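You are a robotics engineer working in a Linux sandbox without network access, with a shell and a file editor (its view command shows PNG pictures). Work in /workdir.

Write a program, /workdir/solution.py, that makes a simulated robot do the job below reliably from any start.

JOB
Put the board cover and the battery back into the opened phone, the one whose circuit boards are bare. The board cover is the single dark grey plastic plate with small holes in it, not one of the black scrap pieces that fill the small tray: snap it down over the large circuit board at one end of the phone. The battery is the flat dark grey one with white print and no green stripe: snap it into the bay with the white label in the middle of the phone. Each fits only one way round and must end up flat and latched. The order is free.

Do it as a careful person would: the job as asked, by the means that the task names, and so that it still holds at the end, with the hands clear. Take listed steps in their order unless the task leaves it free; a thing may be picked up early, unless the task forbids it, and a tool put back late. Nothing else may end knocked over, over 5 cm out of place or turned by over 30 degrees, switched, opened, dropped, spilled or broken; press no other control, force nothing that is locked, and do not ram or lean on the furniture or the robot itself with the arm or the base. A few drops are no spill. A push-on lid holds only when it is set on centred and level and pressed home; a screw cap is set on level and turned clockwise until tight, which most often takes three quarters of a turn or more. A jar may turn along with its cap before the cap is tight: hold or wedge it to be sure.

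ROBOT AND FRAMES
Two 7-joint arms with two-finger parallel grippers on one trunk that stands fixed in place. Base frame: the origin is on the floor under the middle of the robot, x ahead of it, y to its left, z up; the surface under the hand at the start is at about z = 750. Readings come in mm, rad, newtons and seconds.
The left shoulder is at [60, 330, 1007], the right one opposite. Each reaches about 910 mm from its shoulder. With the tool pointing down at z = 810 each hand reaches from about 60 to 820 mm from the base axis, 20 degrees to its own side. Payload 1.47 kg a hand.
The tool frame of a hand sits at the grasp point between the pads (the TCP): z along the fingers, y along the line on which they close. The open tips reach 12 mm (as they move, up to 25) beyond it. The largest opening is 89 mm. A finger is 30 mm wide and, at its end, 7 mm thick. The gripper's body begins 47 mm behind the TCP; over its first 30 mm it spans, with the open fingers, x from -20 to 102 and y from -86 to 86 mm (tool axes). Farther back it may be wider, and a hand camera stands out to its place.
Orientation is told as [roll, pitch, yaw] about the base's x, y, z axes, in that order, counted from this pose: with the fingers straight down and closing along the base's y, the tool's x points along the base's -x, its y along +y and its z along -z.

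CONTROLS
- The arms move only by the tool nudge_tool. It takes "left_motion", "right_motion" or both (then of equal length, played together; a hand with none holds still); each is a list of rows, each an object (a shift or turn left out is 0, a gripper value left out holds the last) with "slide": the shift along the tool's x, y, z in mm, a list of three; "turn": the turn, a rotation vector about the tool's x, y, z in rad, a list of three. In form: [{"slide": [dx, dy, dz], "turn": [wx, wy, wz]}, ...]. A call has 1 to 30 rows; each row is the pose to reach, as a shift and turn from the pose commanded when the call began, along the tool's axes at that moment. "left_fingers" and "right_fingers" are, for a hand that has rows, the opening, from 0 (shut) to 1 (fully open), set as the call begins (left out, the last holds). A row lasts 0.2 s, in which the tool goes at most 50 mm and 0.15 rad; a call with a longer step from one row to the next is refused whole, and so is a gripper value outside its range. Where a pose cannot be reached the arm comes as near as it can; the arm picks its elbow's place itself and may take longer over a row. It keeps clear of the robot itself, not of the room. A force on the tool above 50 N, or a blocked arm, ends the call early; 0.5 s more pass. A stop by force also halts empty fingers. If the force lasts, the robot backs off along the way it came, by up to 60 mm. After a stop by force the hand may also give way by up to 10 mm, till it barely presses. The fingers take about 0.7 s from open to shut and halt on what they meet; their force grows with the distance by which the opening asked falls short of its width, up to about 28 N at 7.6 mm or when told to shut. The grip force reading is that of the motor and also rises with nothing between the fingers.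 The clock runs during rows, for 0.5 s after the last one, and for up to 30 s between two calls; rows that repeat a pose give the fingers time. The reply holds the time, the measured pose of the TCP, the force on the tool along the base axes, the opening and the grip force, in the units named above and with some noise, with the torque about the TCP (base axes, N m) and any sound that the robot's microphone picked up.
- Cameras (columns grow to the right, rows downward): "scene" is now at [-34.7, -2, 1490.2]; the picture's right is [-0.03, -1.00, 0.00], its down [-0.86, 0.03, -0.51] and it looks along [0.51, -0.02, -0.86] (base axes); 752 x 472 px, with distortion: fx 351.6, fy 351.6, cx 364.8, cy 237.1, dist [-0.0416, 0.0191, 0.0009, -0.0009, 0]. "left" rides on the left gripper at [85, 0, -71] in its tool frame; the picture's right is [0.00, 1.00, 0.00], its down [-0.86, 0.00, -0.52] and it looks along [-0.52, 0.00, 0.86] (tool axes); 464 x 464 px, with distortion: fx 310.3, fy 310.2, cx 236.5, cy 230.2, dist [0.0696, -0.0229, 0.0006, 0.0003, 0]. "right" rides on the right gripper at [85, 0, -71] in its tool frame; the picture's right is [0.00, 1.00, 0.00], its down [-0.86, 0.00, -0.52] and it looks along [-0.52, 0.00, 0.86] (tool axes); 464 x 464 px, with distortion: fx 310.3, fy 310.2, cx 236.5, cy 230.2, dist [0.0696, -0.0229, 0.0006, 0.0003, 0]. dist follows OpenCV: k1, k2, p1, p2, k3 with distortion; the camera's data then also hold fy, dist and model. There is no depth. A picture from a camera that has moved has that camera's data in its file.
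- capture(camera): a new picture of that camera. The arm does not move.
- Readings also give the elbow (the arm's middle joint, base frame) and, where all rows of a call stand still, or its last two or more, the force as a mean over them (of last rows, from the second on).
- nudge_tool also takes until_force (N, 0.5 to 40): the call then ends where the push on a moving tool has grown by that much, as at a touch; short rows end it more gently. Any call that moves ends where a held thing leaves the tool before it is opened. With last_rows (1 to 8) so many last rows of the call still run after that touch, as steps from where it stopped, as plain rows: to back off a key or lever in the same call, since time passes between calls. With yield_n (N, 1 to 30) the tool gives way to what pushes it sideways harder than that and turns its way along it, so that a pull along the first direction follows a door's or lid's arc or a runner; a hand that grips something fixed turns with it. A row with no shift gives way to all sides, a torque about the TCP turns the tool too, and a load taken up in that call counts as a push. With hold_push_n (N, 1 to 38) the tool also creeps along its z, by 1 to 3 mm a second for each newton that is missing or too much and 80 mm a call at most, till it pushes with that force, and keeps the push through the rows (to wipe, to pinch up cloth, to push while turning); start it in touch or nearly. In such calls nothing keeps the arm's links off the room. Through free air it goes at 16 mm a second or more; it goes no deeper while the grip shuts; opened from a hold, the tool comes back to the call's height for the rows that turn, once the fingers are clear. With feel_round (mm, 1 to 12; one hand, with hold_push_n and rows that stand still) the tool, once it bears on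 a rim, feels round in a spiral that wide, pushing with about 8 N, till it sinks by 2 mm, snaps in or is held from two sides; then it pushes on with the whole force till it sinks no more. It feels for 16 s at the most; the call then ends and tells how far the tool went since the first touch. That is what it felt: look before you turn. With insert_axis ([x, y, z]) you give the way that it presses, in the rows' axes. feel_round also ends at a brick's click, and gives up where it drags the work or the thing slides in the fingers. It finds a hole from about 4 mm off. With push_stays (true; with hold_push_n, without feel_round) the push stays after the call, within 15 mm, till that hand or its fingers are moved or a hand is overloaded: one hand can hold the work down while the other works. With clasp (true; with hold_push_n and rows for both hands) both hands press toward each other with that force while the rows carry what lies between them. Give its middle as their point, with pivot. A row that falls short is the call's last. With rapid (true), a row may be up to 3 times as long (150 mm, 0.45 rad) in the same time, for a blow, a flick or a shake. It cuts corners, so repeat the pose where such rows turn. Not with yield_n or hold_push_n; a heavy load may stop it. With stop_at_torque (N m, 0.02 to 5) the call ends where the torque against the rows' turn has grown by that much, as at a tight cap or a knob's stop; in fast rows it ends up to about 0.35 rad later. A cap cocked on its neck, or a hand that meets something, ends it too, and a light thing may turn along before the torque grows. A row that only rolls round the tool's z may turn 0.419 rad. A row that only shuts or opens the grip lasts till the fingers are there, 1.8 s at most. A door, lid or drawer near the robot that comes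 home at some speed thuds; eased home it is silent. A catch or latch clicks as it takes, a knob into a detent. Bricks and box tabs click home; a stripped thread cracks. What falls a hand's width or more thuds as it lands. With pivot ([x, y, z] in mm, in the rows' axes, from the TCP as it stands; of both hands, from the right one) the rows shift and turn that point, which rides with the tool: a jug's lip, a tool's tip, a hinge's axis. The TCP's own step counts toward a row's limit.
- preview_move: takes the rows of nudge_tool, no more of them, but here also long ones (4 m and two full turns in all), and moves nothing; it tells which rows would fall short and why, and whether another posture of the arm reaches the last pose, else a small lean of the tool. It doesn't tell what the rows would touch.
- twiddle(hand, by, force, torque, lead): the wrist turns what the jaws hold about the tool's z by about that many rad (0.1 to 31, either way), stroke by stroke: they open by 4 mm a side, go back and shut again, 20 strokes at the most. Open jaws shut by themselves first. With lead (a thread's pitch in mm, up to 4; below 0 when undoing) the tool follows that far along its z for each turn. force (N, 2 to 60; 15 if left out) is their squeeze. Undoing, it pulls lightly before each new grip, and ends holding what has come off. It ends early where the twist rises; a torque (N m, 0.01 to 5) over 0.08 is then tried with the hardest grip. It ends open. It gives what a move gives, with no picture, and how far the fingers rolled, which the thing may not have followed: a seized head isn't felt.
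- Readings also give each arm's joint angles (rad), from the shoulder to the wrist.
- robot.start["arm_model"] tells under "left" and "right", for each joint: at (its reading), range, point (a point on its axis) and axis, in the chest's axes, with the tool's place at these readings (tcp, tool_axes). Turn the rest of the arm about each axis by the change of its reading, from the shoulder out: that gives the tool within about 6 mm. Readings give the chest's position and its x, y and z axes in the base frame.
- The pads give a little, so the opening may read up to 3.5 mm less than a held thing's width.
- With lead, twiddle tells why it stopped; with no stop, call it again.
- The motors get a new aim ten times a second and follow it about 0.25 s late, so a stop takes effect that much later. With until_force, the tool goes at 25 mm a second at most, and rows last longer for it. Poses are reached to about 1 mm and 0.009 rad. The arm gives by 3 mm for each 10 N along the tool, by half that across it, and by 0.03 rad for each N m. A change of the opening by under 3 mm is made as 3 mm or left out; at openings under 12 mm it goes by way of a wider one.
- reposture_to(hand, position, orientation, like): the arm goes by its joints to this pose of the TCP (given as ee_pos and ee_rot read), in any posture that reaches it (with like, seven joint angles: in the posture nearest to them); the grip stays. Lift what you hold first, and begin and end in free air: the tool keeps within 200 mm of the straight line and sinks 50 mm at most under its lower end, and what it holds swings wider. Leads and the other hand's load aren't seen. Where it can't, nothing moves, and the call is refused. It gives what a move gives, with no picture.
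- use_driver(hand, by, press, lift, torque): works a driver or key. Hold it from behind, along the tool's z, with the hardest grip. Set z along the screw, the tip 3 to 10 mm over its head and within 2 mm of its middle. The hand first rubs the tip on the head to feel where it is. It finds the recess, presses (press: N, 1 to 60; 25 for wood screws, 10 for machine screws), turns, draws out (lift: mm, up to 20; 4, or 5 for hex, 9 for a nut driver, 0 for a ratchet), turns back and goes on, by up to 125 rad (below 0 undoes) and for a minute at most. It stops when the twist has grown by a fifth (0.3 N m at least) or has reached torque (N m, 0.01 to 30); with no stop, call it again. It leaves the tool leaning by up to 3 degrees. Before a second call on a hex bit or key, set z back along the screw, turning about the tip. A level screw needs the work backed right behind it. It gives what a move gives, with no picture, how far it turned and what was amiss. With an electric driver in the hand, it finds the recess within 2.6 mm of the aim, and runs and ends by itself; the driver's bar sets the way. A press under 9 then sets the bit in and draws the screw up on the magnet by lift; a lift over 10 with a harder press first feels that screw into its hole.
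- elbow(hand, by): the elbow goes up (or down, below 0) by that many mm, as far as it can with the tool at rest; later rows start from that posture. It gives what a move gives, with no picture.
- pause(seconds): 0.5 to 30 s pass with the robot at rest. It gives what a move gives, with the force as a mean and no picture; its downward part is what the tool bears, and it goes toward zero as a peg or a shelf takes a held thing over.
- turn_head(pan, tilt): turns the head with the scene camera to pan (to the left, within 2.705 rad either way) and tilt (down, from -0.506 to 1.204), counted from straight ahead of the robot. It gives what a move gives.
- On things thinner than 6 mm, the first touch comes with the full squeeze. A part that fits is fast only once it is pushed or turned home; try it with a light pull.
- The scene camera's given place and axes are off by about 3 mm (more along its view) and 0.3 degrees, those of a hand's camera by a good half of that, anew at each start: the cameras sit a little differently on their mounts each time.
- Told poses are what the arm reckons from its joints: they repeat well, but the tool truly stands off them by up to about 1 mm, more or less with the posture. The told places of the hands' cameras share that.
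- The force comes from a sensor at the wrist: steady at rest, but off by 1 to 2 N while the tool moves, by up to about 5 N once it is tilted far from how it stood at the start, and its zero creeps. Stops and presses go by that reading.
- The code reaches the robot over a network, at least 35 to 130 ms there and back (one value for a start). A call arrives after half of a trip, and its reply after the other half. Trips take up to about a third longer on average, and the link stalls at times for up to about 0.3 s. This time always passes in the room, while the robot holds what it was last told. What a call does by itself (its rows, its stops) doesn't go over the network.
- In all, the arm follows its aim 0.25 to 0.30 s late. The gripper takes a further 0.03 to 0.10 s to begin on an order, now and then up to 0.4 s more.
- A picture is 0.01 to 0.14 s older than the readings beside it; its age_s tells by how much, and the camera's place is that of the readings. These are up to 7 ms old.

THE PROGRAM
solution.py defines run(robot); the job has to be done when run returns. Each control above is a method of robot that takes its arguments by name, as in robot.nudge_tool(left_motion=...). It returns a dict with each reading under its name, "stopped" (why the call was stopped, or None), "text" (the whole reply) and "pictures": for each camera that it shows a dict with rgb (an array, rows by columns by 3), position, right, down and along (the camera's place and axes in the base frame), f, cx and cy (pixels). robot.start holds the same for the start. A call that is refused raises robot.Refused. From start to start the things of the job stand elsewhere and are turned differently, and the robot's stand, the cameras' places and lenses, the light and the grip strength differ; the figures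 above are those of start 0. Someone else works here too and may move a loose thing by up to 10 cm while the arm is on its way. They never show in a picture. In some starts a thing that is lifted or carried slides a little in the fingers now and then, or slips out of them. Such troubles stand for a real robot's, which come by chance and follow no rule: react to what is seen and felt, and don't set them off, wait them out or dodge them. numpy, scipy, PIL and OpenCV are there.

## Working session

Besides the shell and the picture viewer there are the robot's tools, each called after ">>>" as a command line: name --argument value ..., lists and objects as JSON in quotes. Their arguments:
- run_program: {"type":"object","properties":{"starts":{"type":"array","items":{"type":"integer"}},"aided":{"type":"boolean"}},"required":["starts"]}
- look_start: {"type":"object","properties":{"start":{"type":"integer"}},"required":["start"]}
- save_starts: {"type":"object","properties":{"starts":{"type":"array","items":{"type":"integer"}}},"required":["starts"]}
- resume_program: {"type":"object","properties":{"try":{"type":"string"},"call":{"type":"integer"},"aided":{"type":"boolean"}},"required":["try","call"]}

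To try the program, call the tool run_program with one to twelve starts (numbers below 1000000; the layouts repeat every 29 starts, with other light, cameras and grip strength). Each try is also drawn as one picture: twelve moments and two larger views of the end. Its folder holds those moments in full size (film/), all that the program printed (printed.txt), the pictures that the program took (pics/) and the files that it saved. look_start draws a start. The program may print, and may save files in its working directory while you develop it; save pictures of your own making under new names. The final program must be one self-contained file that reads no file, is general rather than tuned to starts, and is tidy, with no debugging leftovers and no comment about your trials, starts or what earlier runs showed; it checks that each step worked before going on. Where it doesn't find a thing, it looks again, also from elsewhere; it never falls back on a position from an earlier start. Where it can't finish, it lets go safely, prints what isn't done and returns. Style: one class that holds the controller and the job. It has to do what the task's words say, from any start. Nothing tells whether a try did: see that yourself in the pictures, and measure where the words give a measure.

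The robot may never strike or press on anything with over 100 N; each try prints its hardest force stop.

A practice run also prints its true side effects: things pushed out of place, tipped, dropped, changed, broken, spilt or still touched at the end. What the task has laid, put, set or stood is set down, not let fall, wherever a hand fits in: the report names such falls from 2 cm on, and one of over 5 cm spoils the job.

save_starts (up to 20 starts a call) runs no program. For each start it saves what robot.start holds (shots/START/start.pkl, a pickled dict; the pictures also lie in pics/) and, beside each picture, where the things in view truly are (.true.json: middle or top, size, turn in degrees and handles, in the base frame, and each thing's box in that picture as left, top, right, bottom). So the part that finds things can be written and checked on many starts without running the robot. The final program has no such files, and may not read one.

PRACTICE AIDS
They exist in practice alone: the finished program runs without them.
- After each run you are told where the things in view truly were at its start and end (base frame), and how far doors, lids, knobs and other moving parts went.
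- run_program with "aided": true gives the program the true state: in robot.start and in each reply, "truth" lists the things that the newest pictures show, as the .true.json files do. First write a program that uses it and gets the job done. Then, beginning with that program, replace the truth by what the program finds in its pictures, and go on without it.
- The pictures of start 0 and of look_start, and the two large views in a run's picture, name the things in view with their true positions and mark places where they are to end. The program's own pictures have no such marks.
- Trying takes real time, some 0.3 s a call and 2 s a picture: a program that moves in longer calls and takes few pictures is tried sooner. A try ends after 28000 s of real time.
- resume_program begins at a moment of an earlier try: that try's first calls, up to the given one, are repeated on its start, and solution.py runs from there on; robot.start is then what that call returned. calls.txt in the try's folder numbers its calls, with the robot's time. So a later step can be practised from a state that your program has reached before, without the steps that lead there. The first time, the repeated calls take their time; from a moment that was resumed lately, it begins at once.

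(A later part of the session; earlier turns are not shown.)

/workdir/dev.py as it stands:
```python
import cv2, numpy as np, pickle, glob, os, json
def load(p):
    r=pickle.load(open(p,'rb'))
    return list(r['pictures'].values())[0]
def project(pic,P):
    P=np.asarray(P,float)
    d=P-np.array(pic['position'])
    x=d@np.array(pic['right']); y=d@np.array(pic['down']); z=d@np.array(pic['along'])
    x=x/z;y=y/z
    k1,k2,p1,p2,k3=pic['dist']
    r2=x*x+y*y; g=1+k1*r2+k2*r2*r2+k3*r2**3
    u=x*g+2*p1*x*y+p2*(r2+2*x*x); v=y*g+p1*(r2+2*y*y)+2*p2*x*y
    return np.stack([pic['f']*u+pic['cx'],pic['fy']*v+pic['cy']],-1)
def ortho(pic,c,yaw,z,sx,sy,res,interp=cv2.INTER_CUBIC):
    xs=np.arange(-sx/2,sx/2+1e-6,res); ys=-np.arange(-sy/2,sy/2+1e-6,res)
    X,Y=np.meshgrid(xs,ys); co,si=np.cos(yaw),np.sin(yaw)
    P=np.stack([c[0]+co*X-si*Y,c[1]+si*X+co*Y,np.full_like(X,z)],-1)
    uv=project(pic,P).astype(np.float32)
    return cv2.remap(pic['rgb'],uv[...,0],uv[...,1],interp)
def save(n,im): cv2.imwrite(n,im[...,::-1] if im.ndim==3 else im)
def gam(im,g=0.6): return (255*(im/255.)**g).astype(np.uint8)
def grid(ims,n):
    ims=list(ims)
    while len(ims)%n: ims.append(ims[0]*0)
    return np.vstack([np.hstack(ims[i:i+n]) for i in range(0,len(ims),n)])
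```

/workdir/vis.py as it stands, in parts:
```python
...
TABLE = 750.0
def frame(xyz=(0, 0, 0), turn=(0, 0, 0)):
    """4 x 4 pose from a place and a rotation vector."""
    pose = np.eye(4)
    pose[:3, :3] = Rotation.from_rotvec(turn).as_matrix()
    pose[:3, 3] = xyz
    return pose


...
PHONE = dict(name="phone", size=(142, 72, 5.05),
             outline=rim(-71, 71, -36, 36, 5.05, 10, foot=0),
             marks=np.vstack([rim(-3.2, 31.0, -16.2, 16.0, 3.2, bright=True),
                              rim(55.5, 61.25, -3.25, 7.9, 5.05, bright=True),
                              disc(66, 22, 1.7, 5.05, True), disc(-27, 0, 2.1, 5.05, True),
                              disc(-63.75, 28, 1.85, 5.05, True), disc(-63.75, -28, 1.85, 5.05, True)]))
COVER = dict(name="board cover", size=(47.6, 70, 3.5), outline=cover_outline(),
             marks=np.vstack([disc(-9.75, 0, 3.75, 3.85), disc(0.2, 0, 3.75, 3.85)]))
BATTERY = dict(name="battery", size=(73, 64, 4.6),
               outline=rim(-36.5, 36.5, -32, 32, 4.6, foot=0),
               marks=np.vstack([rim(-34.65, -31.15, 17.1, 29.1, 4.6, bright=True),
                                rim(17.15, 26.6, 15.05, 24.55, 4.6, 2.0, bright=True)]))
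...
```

```bash
cd /workdir; cat > ctl0.py <<'E'

import pickle
DOWN = np.diag([-1.0, 1.0, -1.0, 1.0])
GRID = np.array([1.03] * 3 + [0.0087] * 3)
LYING = (30, 30, 2.5, .004, .004, .3)
HELD = (10, 10, 3, .05, .05, .1)
COVER.update(seat=(-46.8, 0, 5.05), grip=-np.pi / 2, width=47.6, tips=0.8)
BATTERY.update(seat=(13.9, 0, 3.2), grip=0.0, width=64.0, tips=2.2)
inv = np.linalg.inv
def tip(w): return -26.6 + np.sqrt(52 ** 2 - ((w - 19.5) / 2) ** 2)
def yaw_of(p): return np.arctan2(p[1, 1], p[0, 1]) - np.pi / 2
def show(p):
    return f"{np.round(p[:3,3],2)} {np.round(Rotation.from_matrix(p[:3,:3]).as_euler('xyz',degrees=True),2)}"
np.set_printoptions(suppress=True)
class C:
    def __init__(s, robot, hand='left'):
        s.robot = robot; s.state = robot.start; s.hand = hand; s.n = 0
    def get(s, k): return s.state[f'{s.hand}_{k}']
    def tool(s):
        return frame(s.get('ee_pos'), Rotation.from_euler('xyz', s.get('ee_rot')).as_rotvec()) @ DOWN
    def shift(s, slide=(0, 0, 0), turn=(0, 0, 0), step=40., opening=None, hold=0, tag='', **kw):
        R = s.tool()[:3, :3]
        d, w = R.T @ slide, R.T @ turn
        n = int(max(1, np.ceil(np.linalg.norm(d) / step), np.ceil(np.linalg.norm(w) / 0.14)))
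        rows = [dict(slide=list(d * k / n), turn=list(w * k / n)) for k in range(1, n + 1)]
        a = {s.hand + '_motion': rows + rows[-1:] * hold}
        if opening is not None: a[s.hand + '_fingers'] = opening / 89
        s.state = s.robot.nudge_tool(**a, **kw)
        extra = {k: v for k, v in s.state.items() if not k.startswith(('left', 'right', 'chest', 'head', 'text', 'truth', 'pictures', 'clock', 'stopped'))}
        print(tag, s.get('ee_pos'), s.get('ee_rot'), 'F', s.get('force'), 'T', s.get('wrist_torque'), 'w', s.get('grip_width'), s.get('grasp_force'), (s.state['stopped'] or '')[:90], extra or '')
    def gap(s, goal):
        t = s.tool()
        return np.r_[goal[:3, 3] - t[:3, 3], Rotation.from_matrix(goal[:3, :3] @ t[:3, :3].T).as_rotvec()]
    def move(s, goal, **kw):
        g = s.gap(goal); s.shift(g[:3], g[3:], **kw)
    def settle(s, goal):
        for _ in range(3):
            g = np.round(s.gap(goal) / GRID * 0.92) * GRID
            if not g.any(): break
            s.shift(g[:3], g[3:], step=10, tag='settle')
    def snap(s, name):
        r = s.robot.capture(camera=s.hand)
        r['readings'] = {k: v for k, v in s.state.items() if k not in ('pictures', 'truth')}
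        pickle.dump(r, open(f'{name}.pkl', 'wb'))
        s.truth = {t['name']: t for t in r.get('truth', [])}
        return r['pictures'][s.hand]
    def fingers(s):
        w = s.get('grip_width'); t = tip(w); T = s.tool(); out = []
        for lo, hi in [((-16, w / 2 - .5, -30), (16, w / 2 + 8, t + .7)), ((-17, w / 2, -30), (17, w / 2 + 14, t - 7)), ((-20, w / 2 - 3, -60), (20, 90, t - 36))]:
            for f in (0, np.pi): out.append((T @ frame(turn=(0, 0, f)), np.array(lo), np.array(hi)))
        return out
    def box(s, th, pose):
        x, y, z = th['size']
        return (pose, np.array([-x / 2 - 1, -y / 2 - 1, 0.5]), np.array([x / 2 + 1, y / 2 + 1, z]))
    def fit(s, pic, th, guess, slack, boxes=(), **kw):
        r = fit(pic, th, guess, slack, s.fingers() + list(boxes), **kw)
        print('   fit', th['name'], show(r['pose']), np.round([r['seen'], r['outline'], r['marks']], 2))
        return r['pose']
    def true(s, name):
        t = s.truth[name]
        return frame((*t['centre'][:2], TABLE), (0, 0, np.radians(t['yaw'])))
    def pick(s, th, name, flip=0):
        g = s.true(name)
        yaw = yaw_of(g) + th['grip'] + flip * np.pi
        w = th['width'] + 12
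        s.move(frame((*g[:2, 3], 795), (0, 0, yaw)) @ DOWN, opening=w, hold=1)
        pic = s.snap(th['name'][-5:] + '_pre')
        g = s.fit(pic, th, s.true(name), LYING)
        yaw = yaw_of(g) + th['grip'] + flip * np.pi
        goal = frame((*g[:2, 3], TABLE + tip(w) + 5), (0, 0, yaw)) @ DOWN
        s.move(goal); s.settle(goal)
        s.shift((0, 0, -9), step=1, until_force=2.5, tag='touch')
        table = s.get('ee_pos')[2] - tip(s.get('grip_width'))
        print('table', table)
        goal[2, 3] = table + tip(th['width']) + th['tips']
        s.settle(goal)
        s.shift(opening=0, hold=4, tag='grip')
        print('tips', s.get('ee_pos')[2] - table - tip(th['width']))
        s.held = inv(s.tool()) @ g
        s.shift((0, 0, 13), step=7, tag='lift')
        pic = s.snap(th['name'][-5:] + '_lift')
        s.held = inv(s.tool()) @ s.fit(pic, th, s.tool() @ s.held, HELD)
        print('held', show(DOWN @ s.held))
    def hover(s, th, phone, others=()):
        goal = phone @ frame(th['seat']) @ frame((0, 0, 8)) @ inv(s.held)
        s.move(goal, step=25, tag='carry'); s.settle(goal)
        pic = s.snap(th['name'][-5:] + '_hover')
        part = s.tool() @ s.held
        s.fit(pic, th, part, HELD, spans=(2, 1.5, 1.5))
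        if 'opened phone' in s.truth: phone = s.true('opened phone')
        return s.fit(pic, PHONE, phone, LYING, [s.box(th, part)] + [s.box(o, phone @ frame(o['seat'])) for o in others])
E
cat > /tmp/body.py <<'E'
def run(robot):
    c=C(robot,'right'); c.truth={t['name']:t for t in robot.start['truth']}
    c.move(frame((350,-400,1000))@DOWN)
    c.hand='left'
    phone=c.true('opened phone')
    c.pick(COVER,'black board cover')
    phone=c.hover(COVER,phone)
    seat=phone@frame(COVER['seat'])
    goal=seat@frame((0,0,2.5))@inv(c.held)
    c.settle(goal)
    print('rel',show(inv(seat)@c.tool()@c.held))
    c.snap('above')
    c.shift((0,0,-6),step=0.5,until_force=2.5,tag='touch')
    print('rel',show(inv(seat)@c.tool()@c.held))
    c.snap('touch')
    for f in (6,10,15,20,28):
        c.shift((0,0,-14),step=1,until_force=f,tag=f'press {f}')
        print('rel',show(inv(seat)@c.tool()@c.held))
    c.snap('pressed')
    c.shift(opening=58,hold=3)
    c.shift((0,0,30))
    pic=c.snap('after')
    ph=c.fit(pic,PHONE,phone,LYING,[c.box(COVER,seat)]); cv=c.fit(pic,COVER,seat,HELD,spans=(2,1.5,1.5))
    print('seat',show(inv(ph)@cv))
E
cat vis.py ctl0.py /tmp/body.py > solution.py
```

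```text
(no output)
```

>>> run_program --starts '[0]' --aided true

```text
start 0: the program ran to its end; ended at 40 s after 30 calls; force stops 0; side effects: none; picture: runs/009_start0/film.png
truly, at the start (base frame, mm): opened phone middle [595.0, 83.0, 753.0], turned 116.0 degrees; old phone battery middle [490.0, -100.0, 753.0], turned 90.0 degrees; black board cover middle [490.0, 100.0, 752.0], turned 90.0 degrees; metal spudger middle [631.0, -180.0, 754.0], turned -158.0 degrees; blue double brush middle [638.0, -153.0, 759.0], turned -63.0 degrees; curved tweezers middle [621.0, -230.0, 758.0], turned 138.0 degrees; curved tweezers leg middle [630.0, -229.0, 756.0], turned to -0.0 degrees (shut 0.0, open 6.0); speaker module middle [750.0, 330.0, 752.0], turned -90.0 degrees; precision screwdriver middle [694.0, -93.0, 757.0], turned -144.0 degrees; charger switch middle [625.0, -399.0, 770.0], slid to 0.0 (shut 0.0, open 14.0); white back cover middle [718.0, 96.0, 754.0], turned 136.0 degrees; flat wooden brush middle [761.0, -166.0, 754.0], turned -7.0 degrees; bottle cap middle [839.0, -75.0, 901.0], turned -90.0 degrees; black desk bin middle [783.0, 502.0, 810.0], turned -90.0 degrees; screwdriver swivel middle [750.0, -52.0, 758.0], turned to 0.0 degrees (shut 0.0, open 360.0)
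truly, at the end (base frame, mm): opened phone middle [606.0, 67.0, 753.0], turned 117.0 degrees; phone power key middle [653.0, 55.0, 754.0], slid to -0.0 (shut 0.0, open 1.0); long volume key middle [660.0, 41.0, 754.0], slid to -0.0 (shut 0.0, open 1.0); white back cover middle [718.0, 96.0, 754.0], turned 136.0 degrees; black board cover middle [492.0, 97.0, 752.0], turned 90.0 degrees; precision screwdriver middle [694.0, -93.0, 757.0], turned -144.0 degrees; old phone battery middle [490.0, -100.0, 753.0], turned 90.0 degrees; blue double brush middle [638.0, -153.0, 759.0], turned -63.0 degrees; blue wiping cloth middle [826.0, 34.0, 770.0], its own corners [[803.0, 100.0, 751.0], [766.0, 3.0, 751.0], [855.0, -33.0, 782.0], [889.0, 63.0, 782.0]], 94% lying open; metal spudger middle [631.0, -180.0, 754.0], turned -158.0 degrees; big yellow screwdriver middle [820.0, -147.0, 758.0], turned -6.0 degrees; alcohol bottle middle [839.0, -75.0, 850.0], turned -90.0 degrees; flat wooden brush middle [761.0, -166.0, 754.0], turned -7.0 degrees; curved tweezers leg middle [630.0, -229.0, 756.0], turned to -0.0 degrees (shut 0.0, open 6.0); bottle cap middle [839.0, -75.0, 901.0], turned -90.0 degrees; curved tweezers middle [621.0, -230.0, 758.0], turned 138.0 degrees
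truly, parts that move: curved tweezers leg turns from 0 (shut) to 6 (open) degrees: -0 at the start, -0 to -0 on the way, -0 at the end; charger switch slides from 0 (shut) to 14 (open) mm: 0 at the start, 0 to 0 on the way, 0 at the end; screwdriver swivel turns from 0 (shut) to 360 (open) degrees: 0 at the start, 0 to 0 on the way, 0 at the end; phone power key slides from 0 (shut) to 1 (open) mm: -0 at the start, -0 to -0 on the way, -0 at the end; long volume key slides from 0 (shut) to 1 (open) mm: -0 at the start, -0 to -0 on the way, -0 at the end
  
settle [615.6, 40.9, 789.4] [0.012, -0.016, 0.459] F [-0.1, 0.3, 0.1] T [-0.04, -0.02, -0.01] w 0.0 22.6  
settle [615.7, 42.2, 789.0] [0.012, -0.016, 0.459] F [0.0, 0.1, -0.1] T [-0.01, 0.0, -0.01] w 0.0 22.4  
settle [616.0, 42.3, 790.4] [0.012, -0.016, 0.459] F [-0.1, 0.3, 0.2] T [-0.03, -0.01, -0.01] w 0.0 22.4  
   fit board cover [614.69  40.98 765.05] [ -0.34   0.05 116.16] [0.52 0.52 0.  ]
   fit phone [594.85  81.19 753.39] [  0.01   0.07 116.15] [0.38 1.   1.  ]
settle [615.8, 40.0, 788.2] [0.014, -0.016, 0.459] F [-0.2, 0.4, -0.4] T [-0.07, -0.03, -0.01] w 0.0 22.7  
settle [615.9, 39.9, 789.1] [0.009, -0.024, 0.459] F [0.1, 0.0, 0.0] T [0.0, 0.02, 0.0] w 0.0 22.4  
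settle [615.7, 40.0, 788.1] [0.009, -0.024, 0.459] F [0.0, 0.1, 0.0] T [-0.01, 0.0, 0.0] w 0.0 22.0  
rel [-0.13 -0.2   2.84] [-0.26  0.06 -0.11]
touch [615.4, 40.0, 782.3] [0.009, -0.024, 0.459] F [-0.4, 0.3, 0.0] T [-0.04, -0.05, 0.0] w 0.0 22.6  
rel [ 0.01  0.07 -2.96] [-0.26  0.06 -0.11]
press 6 [615.7, 39.9, 781.6] [0.009, -0.024, 0.459] F [-0.1, 0.3, 0.9] T [-0.04, -0.01, 0.0] w 0.0 22.1 stopped in row 6 (left hand): the force on the tool changed by as much as was asked; the c 
rel [-0.21 -0.15 -3.66] [-0.26  0.06 -0.11]
press 10 [616.2, 39.8, 781.6] [0.009, -0.024, 0.459] F [-0.4, 0.4, 1.3] T [-0.02, -0.01, 0.0] w 0.0 22.6 stopped in row 8 (left hand): the force on the tool changed by as much as was asked; the c 
rel [-0.52 -0.56 -3.66] [-0.26  0.06 -0.11]
press 15 [616.1, 39.6, 781.6] [0.009, -0.022, 0.459] F [-0.5, 0.6, 1.6] T [-0.02, 0.02, -0.01] w 0.0 21.7 stopped in row 11 (left hand): the force on the tool changed by as much as was asked; the  
rel [-0.65 -0.33 -3.66] [-0.14  0.06 -0.11]
press 20 [617.0, 40.1, 781.1] [0.002, -0.017, 0.456] F [-0.4, 0.4, 1.8] T [-0.03, 0.03, 0.0] w 0.0 22.2 stopped in row 14 (left hand): the force on the tool changed by as much as was asked; the  
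rel [-0.79 -1.22 -4.15] [ 0.14  0.47 -0.29]
press 28 [617.7, 39.1, 780.7] [0.002, -0.018, 0.454] F [-6.5, 3.2, 21.8] T [-0.12, 0.42, -0.06] w 0.0 21.3  
rel [-1.99 -1.43 -4.55] [ 0.09  0.47 -0.4 ]
 [618.0, 40.2, 781.2] [0.002, -0.017, 0.456] F [0.1, 0.0, 0.0] T [0.0, 0.03, 0.0] w 57.7 0.0  
 [615.0, 39.9, 796.6] [0.005, -0.03, 0.456] F [-0.2, 0.2, 0.1] T [-0.02, -0.02, -0.01] w 57.7 0.0  
   fit phone [597.26  82.37 753.83] [  0.02   0.13 116.59] [0.3  0.8  0.65]
   fit board cover [615.09  39.95 758.4 ] [ -0.71  -0.18 116.47] [1.   0.46 0.18]
seat [-45.92   3.05   4.46] [-0.72 -0.31 -0.12]
```

```bash
cd /workdir; head -22 $(ls -d runs/* | tail -1)/printed.txt | cut -c1-220
```

```text
 [350.1, -400.5, 999.9] [0.0, -0.002, 0.0] F [0.3, 0.2, -0.1] T [-0.02, 0.04, 0.01] w 88.7 0.0  
 [489.5, 100.8, 794.0] [0.0, 0.0, -0.002] F [-0.2, 0.2, 0.2] T [-0.03, -0.04, 0.0] w 60.0 0.1  
   fit board cover [489.22  98.21 753.82] [ 0.2   0.11 89.79] [1.   0.96 0.05]
 [489.8, 97.3, 777.3] [0.0, -0.002, -0.002] F [0.0, 0.2, 0.2] T [-0.03, -0.01, 0.0] w 60.0 0.0  
settle [488.7, 98.5, 776.5] [-0.002, -0.002, -0.002] F [-0.1, 0.2, 0.1] T [-0.03, 0.0, -0.01] w 60.0 0.0  
touch [488.8, 99.1, 771.5] [-0.002, -0.002, -0.002] F [-0.2, 0.2, 0.1] T [-0.04, -0.03, 0.0] w 60.0 0.1 stopped in row 7 (left hand): the force on the tool changed by as much as was asked; the c 
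table 750.2049324042653
settle [488.8, 97.8, 774.6] [-0.002, -0.002, -0.002] F [0.0, 0.2, 0.0] T [-0.03, 0.0, 0.0] w 60.0 0.1  
grip [490.2, 96.5, 778.6] [-0.003, -0.003, -0.003] F [-0.4, -0.3, 7.7] T [-0.02, -0.05, 0.0] w 0.0 22.0  
tips 4.9291360654016785
lift [488.7, 97.8, 787.6] [0.0, 0.002, -0.004] F [0.1, -0.1, -0.1] T [0.01, 0.01, 0.0] w 0.0 22.7 stopped in row 2 (left hand): the held thing left the tool; the commanded pose is now the  
   fit board cover [487.63  96.81 760.87] [ 1.24  0.66 89.52] [0.52 0.65 0.  ]
held [ -1.01  -0.99 -26.73] [ 1.13  0.66 89.74]
carry [616.0, 42.4, 789.4] [0.014, -0.016, 0.461] F [-0.1, 0.1, -0.1] T [-0.01, 0.0, -0.01] w 0.0 22.9  
settle [615.6, 40.9, 789.4] [0.012, -0.016, 0.459] F [-0.1, 0.3, 0.1] T [-0.04, -0.02, -0.01] w 0.0 22.6  
settle [615.7, 42.2, 789.0] [0.012, -0.016, 0.459] F [0.0, 0.1, -0.1] T [-0.01, 0.0, -0.01] w 0.0 22.4  
settle [616.0, 42.3, 790.4] [0.012, -0.016, 0.459] F [-0.1, 0.3, 0.2] T [-0.03, -0.01, -0.01] w 0.0 22.4  
   fit board cover [614.69  40.98 765.05] [ -0.34   0.05 116.16] [0.52 0.52 0.  ]
   fit phone [594.85  81.19 753.39] [  0.01   0.07 116.15] [0.38 1.   1.  ]
settle [615.8, 40.0, 788.2] [0.014, -0.016, 0.459] F [-0.2, 0.4, -0.4] T [-0.07, -0.03, -0.01] w 0.0 22.7  
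settle [615.9, 39.9, 789.1] [0.009, -0.024, 0.459] F [0.1, 0.0, 0.0] T [0.0, 0.02, 0.0] w 0.0 22.4  
settle [615.7, 40.0, 788.1] [0.009, -0.024, 0.459] F [0.0, 0.1, 0.0] T [-0.01, 0.0, 0.0] w 0.0 22.0  
```

```bash
cd /workdir; cat > /tmp/a.py <<'E'
import sys; sys.path.insert(0,'/workdir')
from dev import *
d='runs/006_start0/'
a=cv2.resize(gam(load(d+'u3.pkl')['rgb'],0.45)[215:265,160:315],None,fx=9,fy=9,interpolation=cv2.INTER_CUBIC)
b=cv2.resize(gam(load(d+'u4.pkl')['rgb'],0.45)[200:290,160:315],None,fx=9,fy=9,interpolation=cv2.INTER_CUBIC)
save('v/a.png',np.vstack([a,b]))
E
python3 /tmp/a.py
```

```text
(no output)
```

View /workdir/v/a.png

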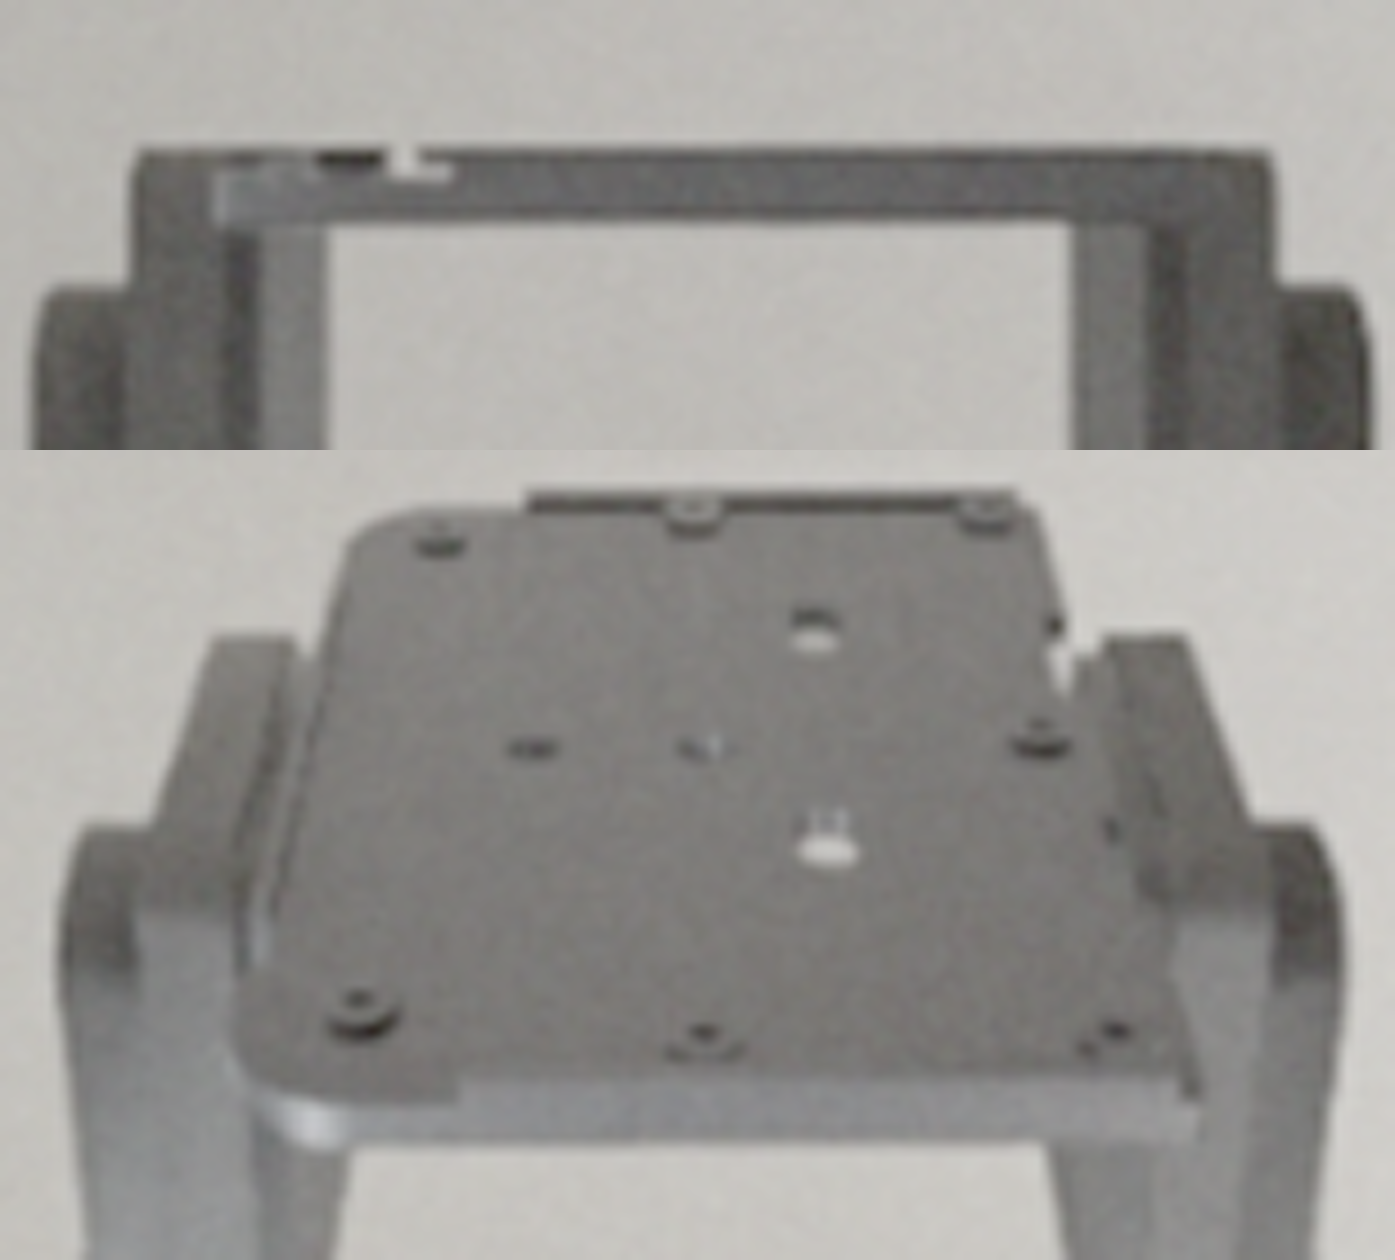

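```bash
cd /workdir; python3 - <<'E'
s=open('ctl0.py').read()
s=s.replace("width=47.6, tips=0.8","width=47.6, tips=-0.4").replace("width=64.0, tips=2.2","width=64.0, tips=0.7")
s=s.replace("        s.held = inv(s.tool()) @ g\n","        assert abs(s.get('grip_width')-th['width'])<2\n        s.held = inv(s.tool()) @ g\n")
open('ctl0.py','w').write(s)
E
cat vis.py ctl0.py /tmp/body.py > solution.py
```

```text
(no output)
```

>>> run_program --starts '[0]' --aided true

```text
start 0: the program ran to its end; ended at 41 s after 30 calls; force stops 0; side effects: none; picture: runs/010_start0/film.png
truly, at the start (base frame, mm): opened phone middle [595.0, 83.0, 753.0], turned 116.0 degrees; old phone battery middle [490.0, -100.0, 753.0], turned 90.0 degrees; black board cover middle [490.0, 100.0, 752.0], turned 90.0 degrees; metal spudger middle [631.0, -180.0, 754.0], turned -158.0 degrees; blue double brush middle [638.0, -153.0, 759.0], turned -63.0 degrees; curved tweezers middle [621.0, -230.0, 758.0], turned 138.0 degrees; curved tweezers leg middle [630.0, -229.0, 756.0], turned to -0.0 degrees (shut 0.0, open 6.0); speaker module middle [750.0, 330.0, 752.0], turned -90.0 degrees; precision screwdriver middle [694.0, -93.0, 757.0], turned -144.0 degrees; charger switch middle [625.0, -399.0, 770.0], slid to 0.0 (shut 0.0, open 14.0); white back cover middle [718.0, 96.0, 754.0], turned 136.0 degrees; flat wooden brush middle [761.0, -166.0, 754.0], turned -7.0 degrees; bottle cap middle [839.0, -75.0, 901.0], turned -90.0 degrees; black desk bin middle [783.0, 502.0, 810.0], turned -90.0 degrees; screwdriver swivel middle [750.0, -52.0, 758.0], turned to 0.0 degrees (shut 0.0, open 360.0)
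truly, at the end (base frame, mm): opened phone middle [598.0, 82.0, 753.0], turned 117.0 degrees; black board cover middle [619.0, 40.0, 757.0], turned 117.0 degrees; white back cover middle [718.0, 96.0, 754.0], turned 136.0 degrees; precision screwdriver middle [694.0, -93.0, 757.0], turned -144.0 degrees; old phone battery middle [490.0, -100.0, 753.0], turned 90.0 degrees; blue double brush middle [638.0, -153.0, 759.0], turned -63.0 degrees; blue wiping cloth middle [826.0, 34.0, 770.0], its own corners [[803.0, 100.0, 751.0], [766.0, 3.0, 751.0], [855.0, -33.0, 782.0], [889.0, 63.0, 782.0]], 94% lying open; metal spudger middle [631.0, -180.0, 754.0], turned -158.0 degrees; big yellow screwdriver middle [820.0, -147.0, 758.0], turned -6.0 degrees; alcohol bottle middle [839.0, -75.0, 850.0], turned -90.0 degrees; flat wooden brush middle [761.0, -166.0, 754.0], turned -7.0 degrees; scrap board cover middle [885.0, 15.0, 762.0], turned 16.0 degrees; curved tweezers leg middle [630.0, -229.0, 756.0], turned to -0.0 degrees (shut 0.0, open 6.0); bottle cap middle [839.0, -75.0, 901.0], turned -90.0 degrees; curved tweezers middle [621.0, -230.0, 758.0], turned 138.0 degrees; bit box lid middle [873.0, -82.0, 789.0], turned -96.0 degrees
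truly, parts that move: curved tweezers leg turns from 0 (shut) to 6 (open) degrees: -0 at the start, -0 to -0 on the way, -0 at the end; charger switch slides from 0 (shut) to 14 (open) mm: 0 at the start, 0 to 0 on the way, 0 at the end; screwdriver swivel turns from 0 (shut) to 360 (open) degrees: 0 at the start, 0 to 0 on the way, 0 at the end
arry [615.4, 42.3, 784.4] [0.014, -0.005, 0.458] F [-0.2, 0.0, -0.1] T [0.01, -0.02, -0.01] w 47.6 27.9  
settle [615.1, 40.6, 782.1] [0.014, -0.005, 0.458] F [0.1, 0.2, 0.2] T [-0.02, 0.01, 0.0] w 47.6 28.2  
settle [615.2, 41.7, 783.1] [0.014, -0.005, 0.458] F [-0.3, 0.1, -0.1] T [-0.01, -0.04, 0.0] w 47.6 27.9  
   fit board cover [615.68  41.92 763.52] [  0.33  -0.22 115.97] [0.82 0.49 1.  ]
   fit phone [594.88  82.83 753.42] [ -0.05   0.09 116.78] [0.32 1.   1.  ]
settle [615.0, 41.6, 780.9] [0.023, -0.009, 0.466] F [-0.3, -0.2, 0.2] T [0.03, -0.04, 0.0] w 47.6 28.3  
settle [615.0, 41.6, 780.9] [0.014, -0.005, 0.466] F [-0.4, 0.1, 0.1] T [-0.02, -0.05, 0.0] w 47.6 27.9  
rel [0.4  0.18 2.57] [ 0.15 -0.04 -0.24]
touch [615.5, 41.5, 780.5] [0.014, -0.005, 0.466] F [-0.5, 0.2, 0.9] T [-0.02, -0.06, 0.0] w 47.6 28.3 stopped in row 6 (left hand): the force on the tool changed by as much as was asked; the c 
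rel [ 0.08 -0.22  2.17] [ 0.15 -0.04 -0.24]
press 6 [615.7, 41.5, 780.4] [0.011, -0.007, 0.466] F [-0.4, 0.3, 1.0] T [-0.02, -0.03, -0.01] w 47.6 28.1 stopped in row 6 (left hand): the force on the tool changed by as much as was asked; the c 
rel [-0.06 -0.43  2.07] [ 0.03  0.13 -0.24]
press 10 [615.1, 41.2, 780.4] [0.007, -0.007, 0.466] F [0.3, 0.4, 1.1] T [-0.01, -0.02, 0.0] w 47.6 28.0 stopped in row 9 (left hand): the force on the tool changed by as much as was asked; the c 
rel [-0.14  0.24  2.08] [ 0.03  0.36 -0.25]
press 15 [616.0, 40.8, 779.0] [0.005, 0.0, 0.468] F [0.3, 0.3, 0.7] T [-0.04, -0.06, 0.02] w 47.6 27.7 stopped in row 14 (left hand): the force on the tool changed by as much as was asked; the  {'heard': 'snap'}
rel [-0.94 -0.25  0.67] [ 0.43  0.48 -0.13]
press 20 [615.8, 40.8, 779.0] [0.005, 0.0, 0.466] F [0.0, 0.0, 0.8] T [-0.08, -0.02, 0.0] w 47.6 27.9 stopped in row 14 (left hand): the force on the tool changed by as much as was asked; the  
rel [-0.85 -0.07  0.67] [ 0.44  0.48 -0.24]
press 28 [617.0, 40.6, 779.0] [0.004, -0.001, 0.466] F [-6.8, 3.2, 21.3] T [0.02, 0.26, 0.01] w 47.6 27.9  
rel [-1.59 -1.07  0.67] [ 0.38  0.53 -0.24]
 [617.5, 40.5, 778.6] [0.005, -0.001, 0.466] F [-0.2, 0.0, 0.0] T [0.0, -0.03, 0.0] w 57.7 0.1  
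 [615.0, 40.7, 794.6] [0.005, -0.001, 0.466] F [-0.2, -0.1, -0.1] T [0.01, -0.02, 0.0] w 57.7 0.0  
   fit phone [597.93  79.93 754.33] [  0.02   0.22 116.79] [0.42 0.88 0.98]
   fit board cover [616.94  41.51 757.18] [  1.05  -0.53 116.94] [1.   0.33 0.05]
seat [-42.87   0.35   2.69] [ 1.03 -0.75  0.15]
```

```bash
cd /workdir; head -22 $(ls -d runs/* | tail -1)/printed.txt | cut -c1-220
```

```text
 [350.1, -400.5, 999.9] [0.0, -0.002, 0.0] F [0.3, 0.2, -0.1] T [-0.02, 0.04, 0.01] w 88.7 0.0  
 [489.5, 100.8, 794.0] [0.0, 0.0, -0.002] F [-0.2, 0.2, 0.2] T [-0.03, -0.04, 0.0] w 60.0 0.1  
   fit board cover [489.22  98.21 753.82] [ 0.2   0.11 89.79] [1.   0.96 0.05]
 [490.4, 97.3, 777.2] [0.0, -0.002, -0.002] F [-0.1, 0.3, 0.1] T [-0.06, -0.03, 0.0] w 60.0 0.0  
settle [489.3, 98.4, 776.4] [-0.002, -0.002, -0.002] F [-0.6, 0.0, 0.1] T [-0.01, -0.08, 0.0] w 60.0 0.0  
touch [488.9, 98.8, 771.5] [-0.002, -0.002, -0.002] F [-0.1, 0.4, 0.2] T [-0.07, -0.01, 0.0] w 60.0 0.1 stopped in row 7 (left hand): the force on the tool changed by as much as was asked; the c 
table 750.2049324042653
settle [488.8, 97.5, 773.6] [-0.002, -0.002, -0.002] F [-0.1, 0.1, 0.2] T [-0.01, -0.02, 0.0] w 60.0 0.1  
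settle [489.0, 98.8, 773.6] [-0.002, -0.002, -0.002] F [-0.3, 0.1, 0.1] T [-0.02, -0.05, -0.01] w 60.0 0.1  
settle [488.7, 97.5, 773.7] [-0.002, -0.002, -0.002] F [-0.3, 0.2, -0.3] T [-0.02, -0.04, -0.01] w 60.0 0.1  
grip [488.7, 97.5, 773.9] [-0.002, -0.002, -0.002] F [-0.1, 0.2, 0.0] T [-0.02, -0.01, -0.01] w 47.6 27.9  
tips 0.229136065401633
lift [488.7, 97.7, 786.1] [-0.002, -0.002, -0.002] F [-0.2, 0.1, -0.1] T [-0.01, -0.04, 0.0] w 47.6 28.1  
   fit board cover [489.07  96.87 766.33] [ 0.27  0.97 89.72] [0.87 0.63 0.92]
held [  0.33  -0.79 -19.77] [ 0.38  0.86 89.84]
carry [615.4, 42.3, 784.4] [0.014, -0.005, 0.458] F [-0.2, 0.0, -0.1] T [0.01, -0.02, -0.01] w 47.6 27.9  
settle [615.1, 40.6, 782.1] [0.014, -0.005, 0.458] F [0.1, 0.2, 0.2] T [-0.02, 0.01, 0.0] w 47.6 28.2  
settle [615.2, 41.7, 783.1] [0.014, -0.005, 0.458] F [-0.3, 0.1, -0.1] T [-0.01, -0.04, 0.0] w 47.6 27.9  
   fit board cover [615.68  41.92 763.52] [  0.33  -0.22 115.97] [0.82 0.49 1.  ]
   fit phone [594.88  82.83 753.42] [ -0.05   0.09 116.78] [0.32 1.   1.  ]
settle [615.0, 41.6, 780.9] [0.023, -0.009, 0.466] F [-0.3, -0.2, 0.2] T [0.03, -0.04, 0.0] w 47.6 28.3  
settle [615.0, 41.6, 780.9] [0.014, -0.005, 0.466] F [-0.4, 0.1, 0.1] T [-0.02, -0.05, 0.0] w 47.6 27.9  
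```

```bash
cd /workdir; cat > /tmp/a.py <<'E'
import sys; sys.path.insert(0,'/workdir')
from dev import load,save,grid,pickle
exec(open('vis.py').read()+open('ctl0.py').read())
d='runs/010_start0/'
def draw(pic,rs,k=3):
    im=cv2.resize(pic['rgb'],None,fx=k,fy=k,interpolation=cv2.INTER_CUBIC)
    for r in rs:
        px,seen,good,res=r['dbg']
        for p,s,g in zip(px,seen,good):
            if s: cv2.circle(im,tuple(np.round((p+.5)*k-.5).astype(int).tolist()),1,(0,255,0) if g else (255,0,0),-1)
    return im
ims=[]
for n,g in [('cover_lift',frame((489,97,766),(0,0,1.57))),('cover_hover',frame((615.7,42,763.5),(0,0,np.radians(116)))),('after',frame((618.8,38.2,758.5),(0,0,np.radians(117))))]:
    pic=load(d+n+'.pkl'); c=C.__new__(C); c.hand='left'; c.state=pickle.load(open(d+n+'.pkl','rb'))['readings']
    r=fit(pic,COVER,g,HELD,c.fingers()); print(show(r['pose']),r['outline'],r['marks'])
    print(np.round(r['dbg'][3][r['dbg'][1]],1))
    ims.append(draw(pic,[r])[450:1200,300:1100])
ims.append(cv2.resize(pic['rgb'],(800,750)))
save('v/a.png',grid(ims,2))
E
python3 /tmp/a.py
```

```text
[489.07  96.87 766.33] [ 0.27  0.96 89.72] 0.6349206349206349 0.925
[ 1.00000000e-01  1.00000000e-01  1.00000000e-01  1.00000000e-01
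  1.00000000e-01  1.00000000e-01  1.00000000e-01  2.00000000e-01
 -1.00000000e-01 -2.00000000e-01 -2.00000000e-01 -2.00000000e-01
 -1.00000000e-01 -1.00000000e-01 -2.00000000e-01 -2.00000000e-01
 -6.00000000e-01 -5.00000000e-01  2.00000000e-01  0.00000000e+00
  2.00000000e-01  1.00000000e-01 -1.00000000e-01 -2.10000000e+00
 -4.00000000e-01  0.00000000e+00 -2.00000000e-01  1.00000000e-01
 -1.00000000e-01  1.00000000e-01 -0.00000000e+00 -1.00000000e-01
  0.00000000e+00  2.00000000e-01  3.00000000e-01  4.00000000e-01
  0.00000000e+00  0.00000000e+00 -1.00000000e-01 -1.00000000e-01
  0.00000000e+00  1.00000000e-01  1.00000000e-01 -1.00000000e-01
 -1.00000000e-01 -1.00000000e-01 -0.00000000e+00 -2.00000000e-01
 -1.90000000e+00 -1.90000000e+00 -2.30000000e+00 -3.00000000e-01
 -0.00000000e+00 -0.00000000e+00  0.00000000e+00 -1.00000000e-01
 -1.00000000e-01 -1.00000000e-01 -0.00000000e+00 -0.00000000e+00
 -0.00000000e+00 -0.00000000e+00  0.00000000e+00  0.00000000e+00
  1.00000000e-01  1.00000000e-01 -1.90000000e+00 -1.90000000e+00
 -1.80000000e+00 -1.70000000e+00 -1.80000000e+00 -1.70000000e+00
 -1.70000000e+00 -1.90000000e+00 -2.00000000e+00 -1.90000000e+00
 -1.90000000e+00 -1.80000000e+00 -8.60000000e+00 -9.17749890e+08
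 -1.80000000e+00 -1.80000000e+00 -1.90000000e+00 -2.20000000e+00
 -2.10000000e+00 -2.10000000e+00 -2.30000000e+00 -2.90000000e+00
  3.00000000e-01  2.00000000e-01  1.00000000e-01  0.00000000e+00
 -2.30000000e+00 -1.00000000e+00  1.00000000e-01  1.00000000e-01
 -1.00000000e-01 -1.00000000e-01 -1.00000000e-01  2.16415795e+09
 -5.73851842e+08 -4.83230690e+08 -4.07967938e+08 -6.41094274e+08
 -4.59257986e+08 -5.68810946e+08 -4.34615298e+08 -1.61357570e+08
 -2.84401602e+08 -2.00000000e+00 -2.20000000e+00 -2.10000000e+00
 -1.90000000e+00 -3.40000000e+00 -7.19555535e+07 -2.50000000e+00
  8.00000000e-01 -0.00000000e+00  1.00000000e-01 -1.00000000e-01
  1.00000000e-01  1.00000000e-01 -0.00000000e+00 -0.00000000e+00
 -0.00000000e+00 -2.00000000e-01  3.00000000e-01  2.00000000e-01
  3.00000000e-01  3.00000000e-01  3.00000000e-01  4.00000000e-01
  3.00000000e-01  5.00000000e-01  4.00000000e-01  2.00000000e-01
  3.00000000e-01  3.00000000e-01  2.00000000e-01  7.00000000e-01
  4.00000000e-01  5.00000000e-01  3.00000000e-01  1.00000000e-01
  3.00000000e-01  3.00000000e-01  1.00000000e-01  0.00000000e+00
  0.00000000e+00  0.00000000e+00  1.00000000e-01  0.00000000e+00
  2.00000000e-01  1.00000000e-01  2.00000000e-01  4.00000000e-01
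  2.00000000e-01  5.00000000e-01  4.00000000e-01  6.00000000e-01
  8.00000000e-01  7.00000000e-01  4.00000000e-01  4.00000000e-01
  5.00000000e-01 -1.00000000e-01]
[616.05  42.4  764.45] [  2.61   0.23 115.53] 0.6896551724137931 0.1
[-1.00000000e-01 -2.00000000e-01 -1.00000000e-01 -2.00000000e-01
 -1.00000000e-01 -0.00000000e+00 -4.00000000e-01 -0.00000000e+00
  1.60000000e+00  2.58596580e+06  2.51256545e+07  1.40000000e+00
  6.19912050e+06  1.00000000e+00 -9.48857350e+06 -1.00000000e+00
  1.50000000e+00 -1.60000000e+00  6.00000000e-01  1.00000000e-01
 -1.00000000e-01 -1.00000000e+00 -1.20000000e+00 -2.00000000e-01
 -2.00000000e-01 -2.00000000e-01 -9.00000000e-01  1.00000000e-01
  3.00000000e-01  2.00000000e-01  2.00000000e-01  3.00000000e-01
 -0.00000000e+00 -0.00000000e+00  1.00000000e-01  2.00000000e-01
  3.00000000e-01  4.00000000e-01  0.00000000e+00  0.00000000e+00
  0.00000000e+00 -1.00000000e-01  1.00000000e-01  1.00000000e-01
 -1.00000000e-01 -1.00000000e-01 -1.00000000e-01 -1.00000000e-01
 -1.00000000e-01 -0.00000000e+00 -0.00000000e+00 -1.00000000e-01
 -2.00000000e-01  0.00000000e+00  2.00000000e-01  2.00000000e-01
  2.00000000e-01  0.00000000e+00  1.00000000e-01  1.00000000e-01
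  1.00000000e-01 -0.00000000e+00  1.00000000e-01 -0.00000000e+00
 -1.00000000e-01  0.00000000e+00 -1.00000000e-01 -1.00000000e-01
 -1.00000000e-01 -1.00000000e-01 -1.00000000e-01 -0.00000000e+00
 -0.00000000e+00  0.00000000e+00  1.00000000e-01 -0.00000000e+00
 -0.00000000e+00  0.00000000e+00  0.00000000e+00  1.00000000e-01
  2.00000000e-01  2.00000000e-01  2.00000000e-01  4.00000000e-01
  3.00000000e-01  1.00000000e-01  3.00000000e-01  1.00000000e-01
  0.00000000e+00  5.00000000e-01 -7.53575362e+08 -3.50000000e+00
 -6.50000000e+00 -6.25958914e+08 -0.00000000e+00 -4.74966306e+08
 -4.06547618e+08 -2.09982562e+08 -9.12540735e+07  1.50000000e+00
  1.30000000e+00  1.30000000e+00  9.00000000e-01 -1.00000000e-01
 -0.00000000e+00  0.00000000e+00  1.30000000e+00  0.00000000e+00
  1.00000000e-01 -9.00000000e-01  4.00000000e-01  4.00000000e-01
  7.00000000e-01 -1.00000000e-01 -1.46324995e+07 -3.08134350e+06
 -1.10000000e+00  5.00000000e-01 -2.00000000e+00 -2.60000000e+00
 -1.30000000e+00 -1.10000000e+00 -1.30000000e+00 -1.95000000e+01
 -4.97386335e+07  1.00000000e-01 -1.10000000e+00 -1.80000000e+00
 -2.70000000e+00 -3.00000000e+00  1.00000000e+00  9.00000000e-01
  1.00000000e+00 -8.78837122e+08 -9.16658946e+08  1.40000000e+00
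 -1.40000000e+00 -2.00000000e-01  1.50000000e+00 -3.30000000e+00
 -1.20000000e+00 -8.00000000e-01 -1.10000000e+00 -4.00000000e+00
  2.85179625e+07  4.00000000e-01 -7.00000000e-01 -1.70000000e+00
  1.20000000e+00  1.40000000e+00  1.30000000e+00 -5.36518178e+08
 -5.30179010e+08 -4.74428802e+08 -4.22922146e+08 -2.60000000e+00]
[614.62  37.32 762.23] [ -0.87   0.44 116.82] 0.7086092715231788 0.15
[ 1.00000000e-01  1.00000000e-01  1.00000000e-01  1.00000000e-01
  2.00000000e-01  2.00000000e-01  2.00000000e-01  3.00000000e-01
  1.60000000e+00  1.60000000e+00  1.20000000e+00 -3.00000000e-01
 -1.40000000e+00 -4.20000000e+00 -1.06300307e+09 -1.87556610e+08
  1.20000000e+00 -0.00000000e+00  8.00000000e-01 -1.22000000e+01
 -1.00000000e-01  3.00000000e-01  1.00000000e-01  2.00000000e-01
  0.00000000e+00 -1.20000000e+00 -2.00000000e-01  1.00000000e-01
 -0.00000000e+00  1.00000000e-01  3.00000000e-01  1.00000000e-01
  2.00000000e-01 -0.00000000e+00  1.00000000e-01 -2.00000000e-01
 -0.00000000e+00  1.00000000e-01 -0.00000000e+00  1.00000000e-01
  1.00000000e-01 -0.00000000e+00  1.00000000e-01 -1.00000000e-01
 -1.00000000e-01 -1.00000000e-01 -2.00000000e-01 -1.00000000e-01
  1.00000000e-01 -0.00000000e+00 -1.00000000e-01  1.00000000e-01
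 -2.00000000e-01 -1.00000000e-01 -1.00000000e-01 -3.00000000e-01
 -1.00000000e-01  1.00000000e-01  2.00000000e-01  3.00000000e-01
  4.00000000e-01  0.00000000e+00 -2.00000000e-01 -1.00000000e-01
 -0.00000000e+00  0.00000000e+00  0.00000000e+00  1.00000000e-01
  1.00000000e-01  1.00000000e-01  2.00000000e-01  2.00000000e-01
  3.00000000e-01  2.00000000e-01  0.00000000e+00  1.00000000e-01
 -3.00000000e-01 -2.00000000e-01 -3.00000000e-01 -3.00000000e-01
 -2.00000000e-01 -2.00000000e-01 -1.00000000e-01 -1.00000000e-01
 -1.00000000e-01 -1.00000000e-01 -0.00000000e+00  0.00000000e+00
  0.00000000e+00  0.00000000e+00  1.00000000e-01  1.00000000e-01
  1.00000000e-01 -1.00000000e-01 -1.00000000e-01 -1.00000000e-01
 -0.00000000e+00 -1.00000000e-01 -1.00000000e-01 -1.00000000e-01
 -0.00000000e+00 -0.00000000e+00  0.00000000e+00  0.00000000e+00
  0.00000000e+00 -2.00000000e-01 -6.28754995e+09 -1.54616935e+09
 -9.00000000e-01 -4.00000000e-01 -8.00000000e-01 -9.00000000e-01
  1.00000000e+00  1.10000000e+00 -6.00000000e-01 -1.00000000e-01
  1.00000000e-01 -2.00000000e-01 -2.00000000e-01  0.00000000e+00
  1.20000000e+00  2.00000000e-01  6.00000000e-01  4.45379998e+08
 -7.00000000e-01 -6.00000000e-01  8.00000000e-01 -6.00000000e-01
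 -4.00000000e-01  4.00000000e-01  5.00000000e-01 -6.00000000e-01
  9.00000000e-01 -3.00000000e-01 -3.00000000e-01 -3.00000000e-01
 -7.00000000e-01 -2.60000000e+00  1.00000000e-01 -0.00000000e+00
 -0.00000000e+00 -5.00000000e-01  6.00000000e-01 -5.00000000e-01
  1.50000000e+00  7.00000000e-01  6.00000000e-01  1.60000000e+00
 -6.00000000e-01  1.60000000e+00 -1.00000000e+00  6.00000000e-01
  1.00000000e+00 -0.00000000e+00  6.00000000e-01  7.00000000e-01
  3.00000000e-01 -9.01018626e+08  4.00000000e-01 -1.80000000e+00
 -1.10000000e+00  7.00000000e-01 -3.50000000e+00 -1.30000000e+00
 -6.00000000e-01 -4.00000000e-01 -8.00000000e-01 -1.70000000e+00
  1.30000000e+00 -0.00000000e+00 -1.40000000e+00 -1.39336474e+09
 -3.60000000e+00 -1.80000000e+00 -2.05045858e+08  3.00000000e-01
  1.00000000e+00  1.40000000e+00 -3.60000000e+00 -1.60000000e+00
 -5.00000000e-01  1.10000000e+00 -3.12464002e+08 -8.00000000e-01
 -1.00000000e-01 -2.00000000e-01 -1.30000000e+00 -4.80000000e+00
  1.00000000e+00 -8.00000000e-01 -4.90000000e+00]
```

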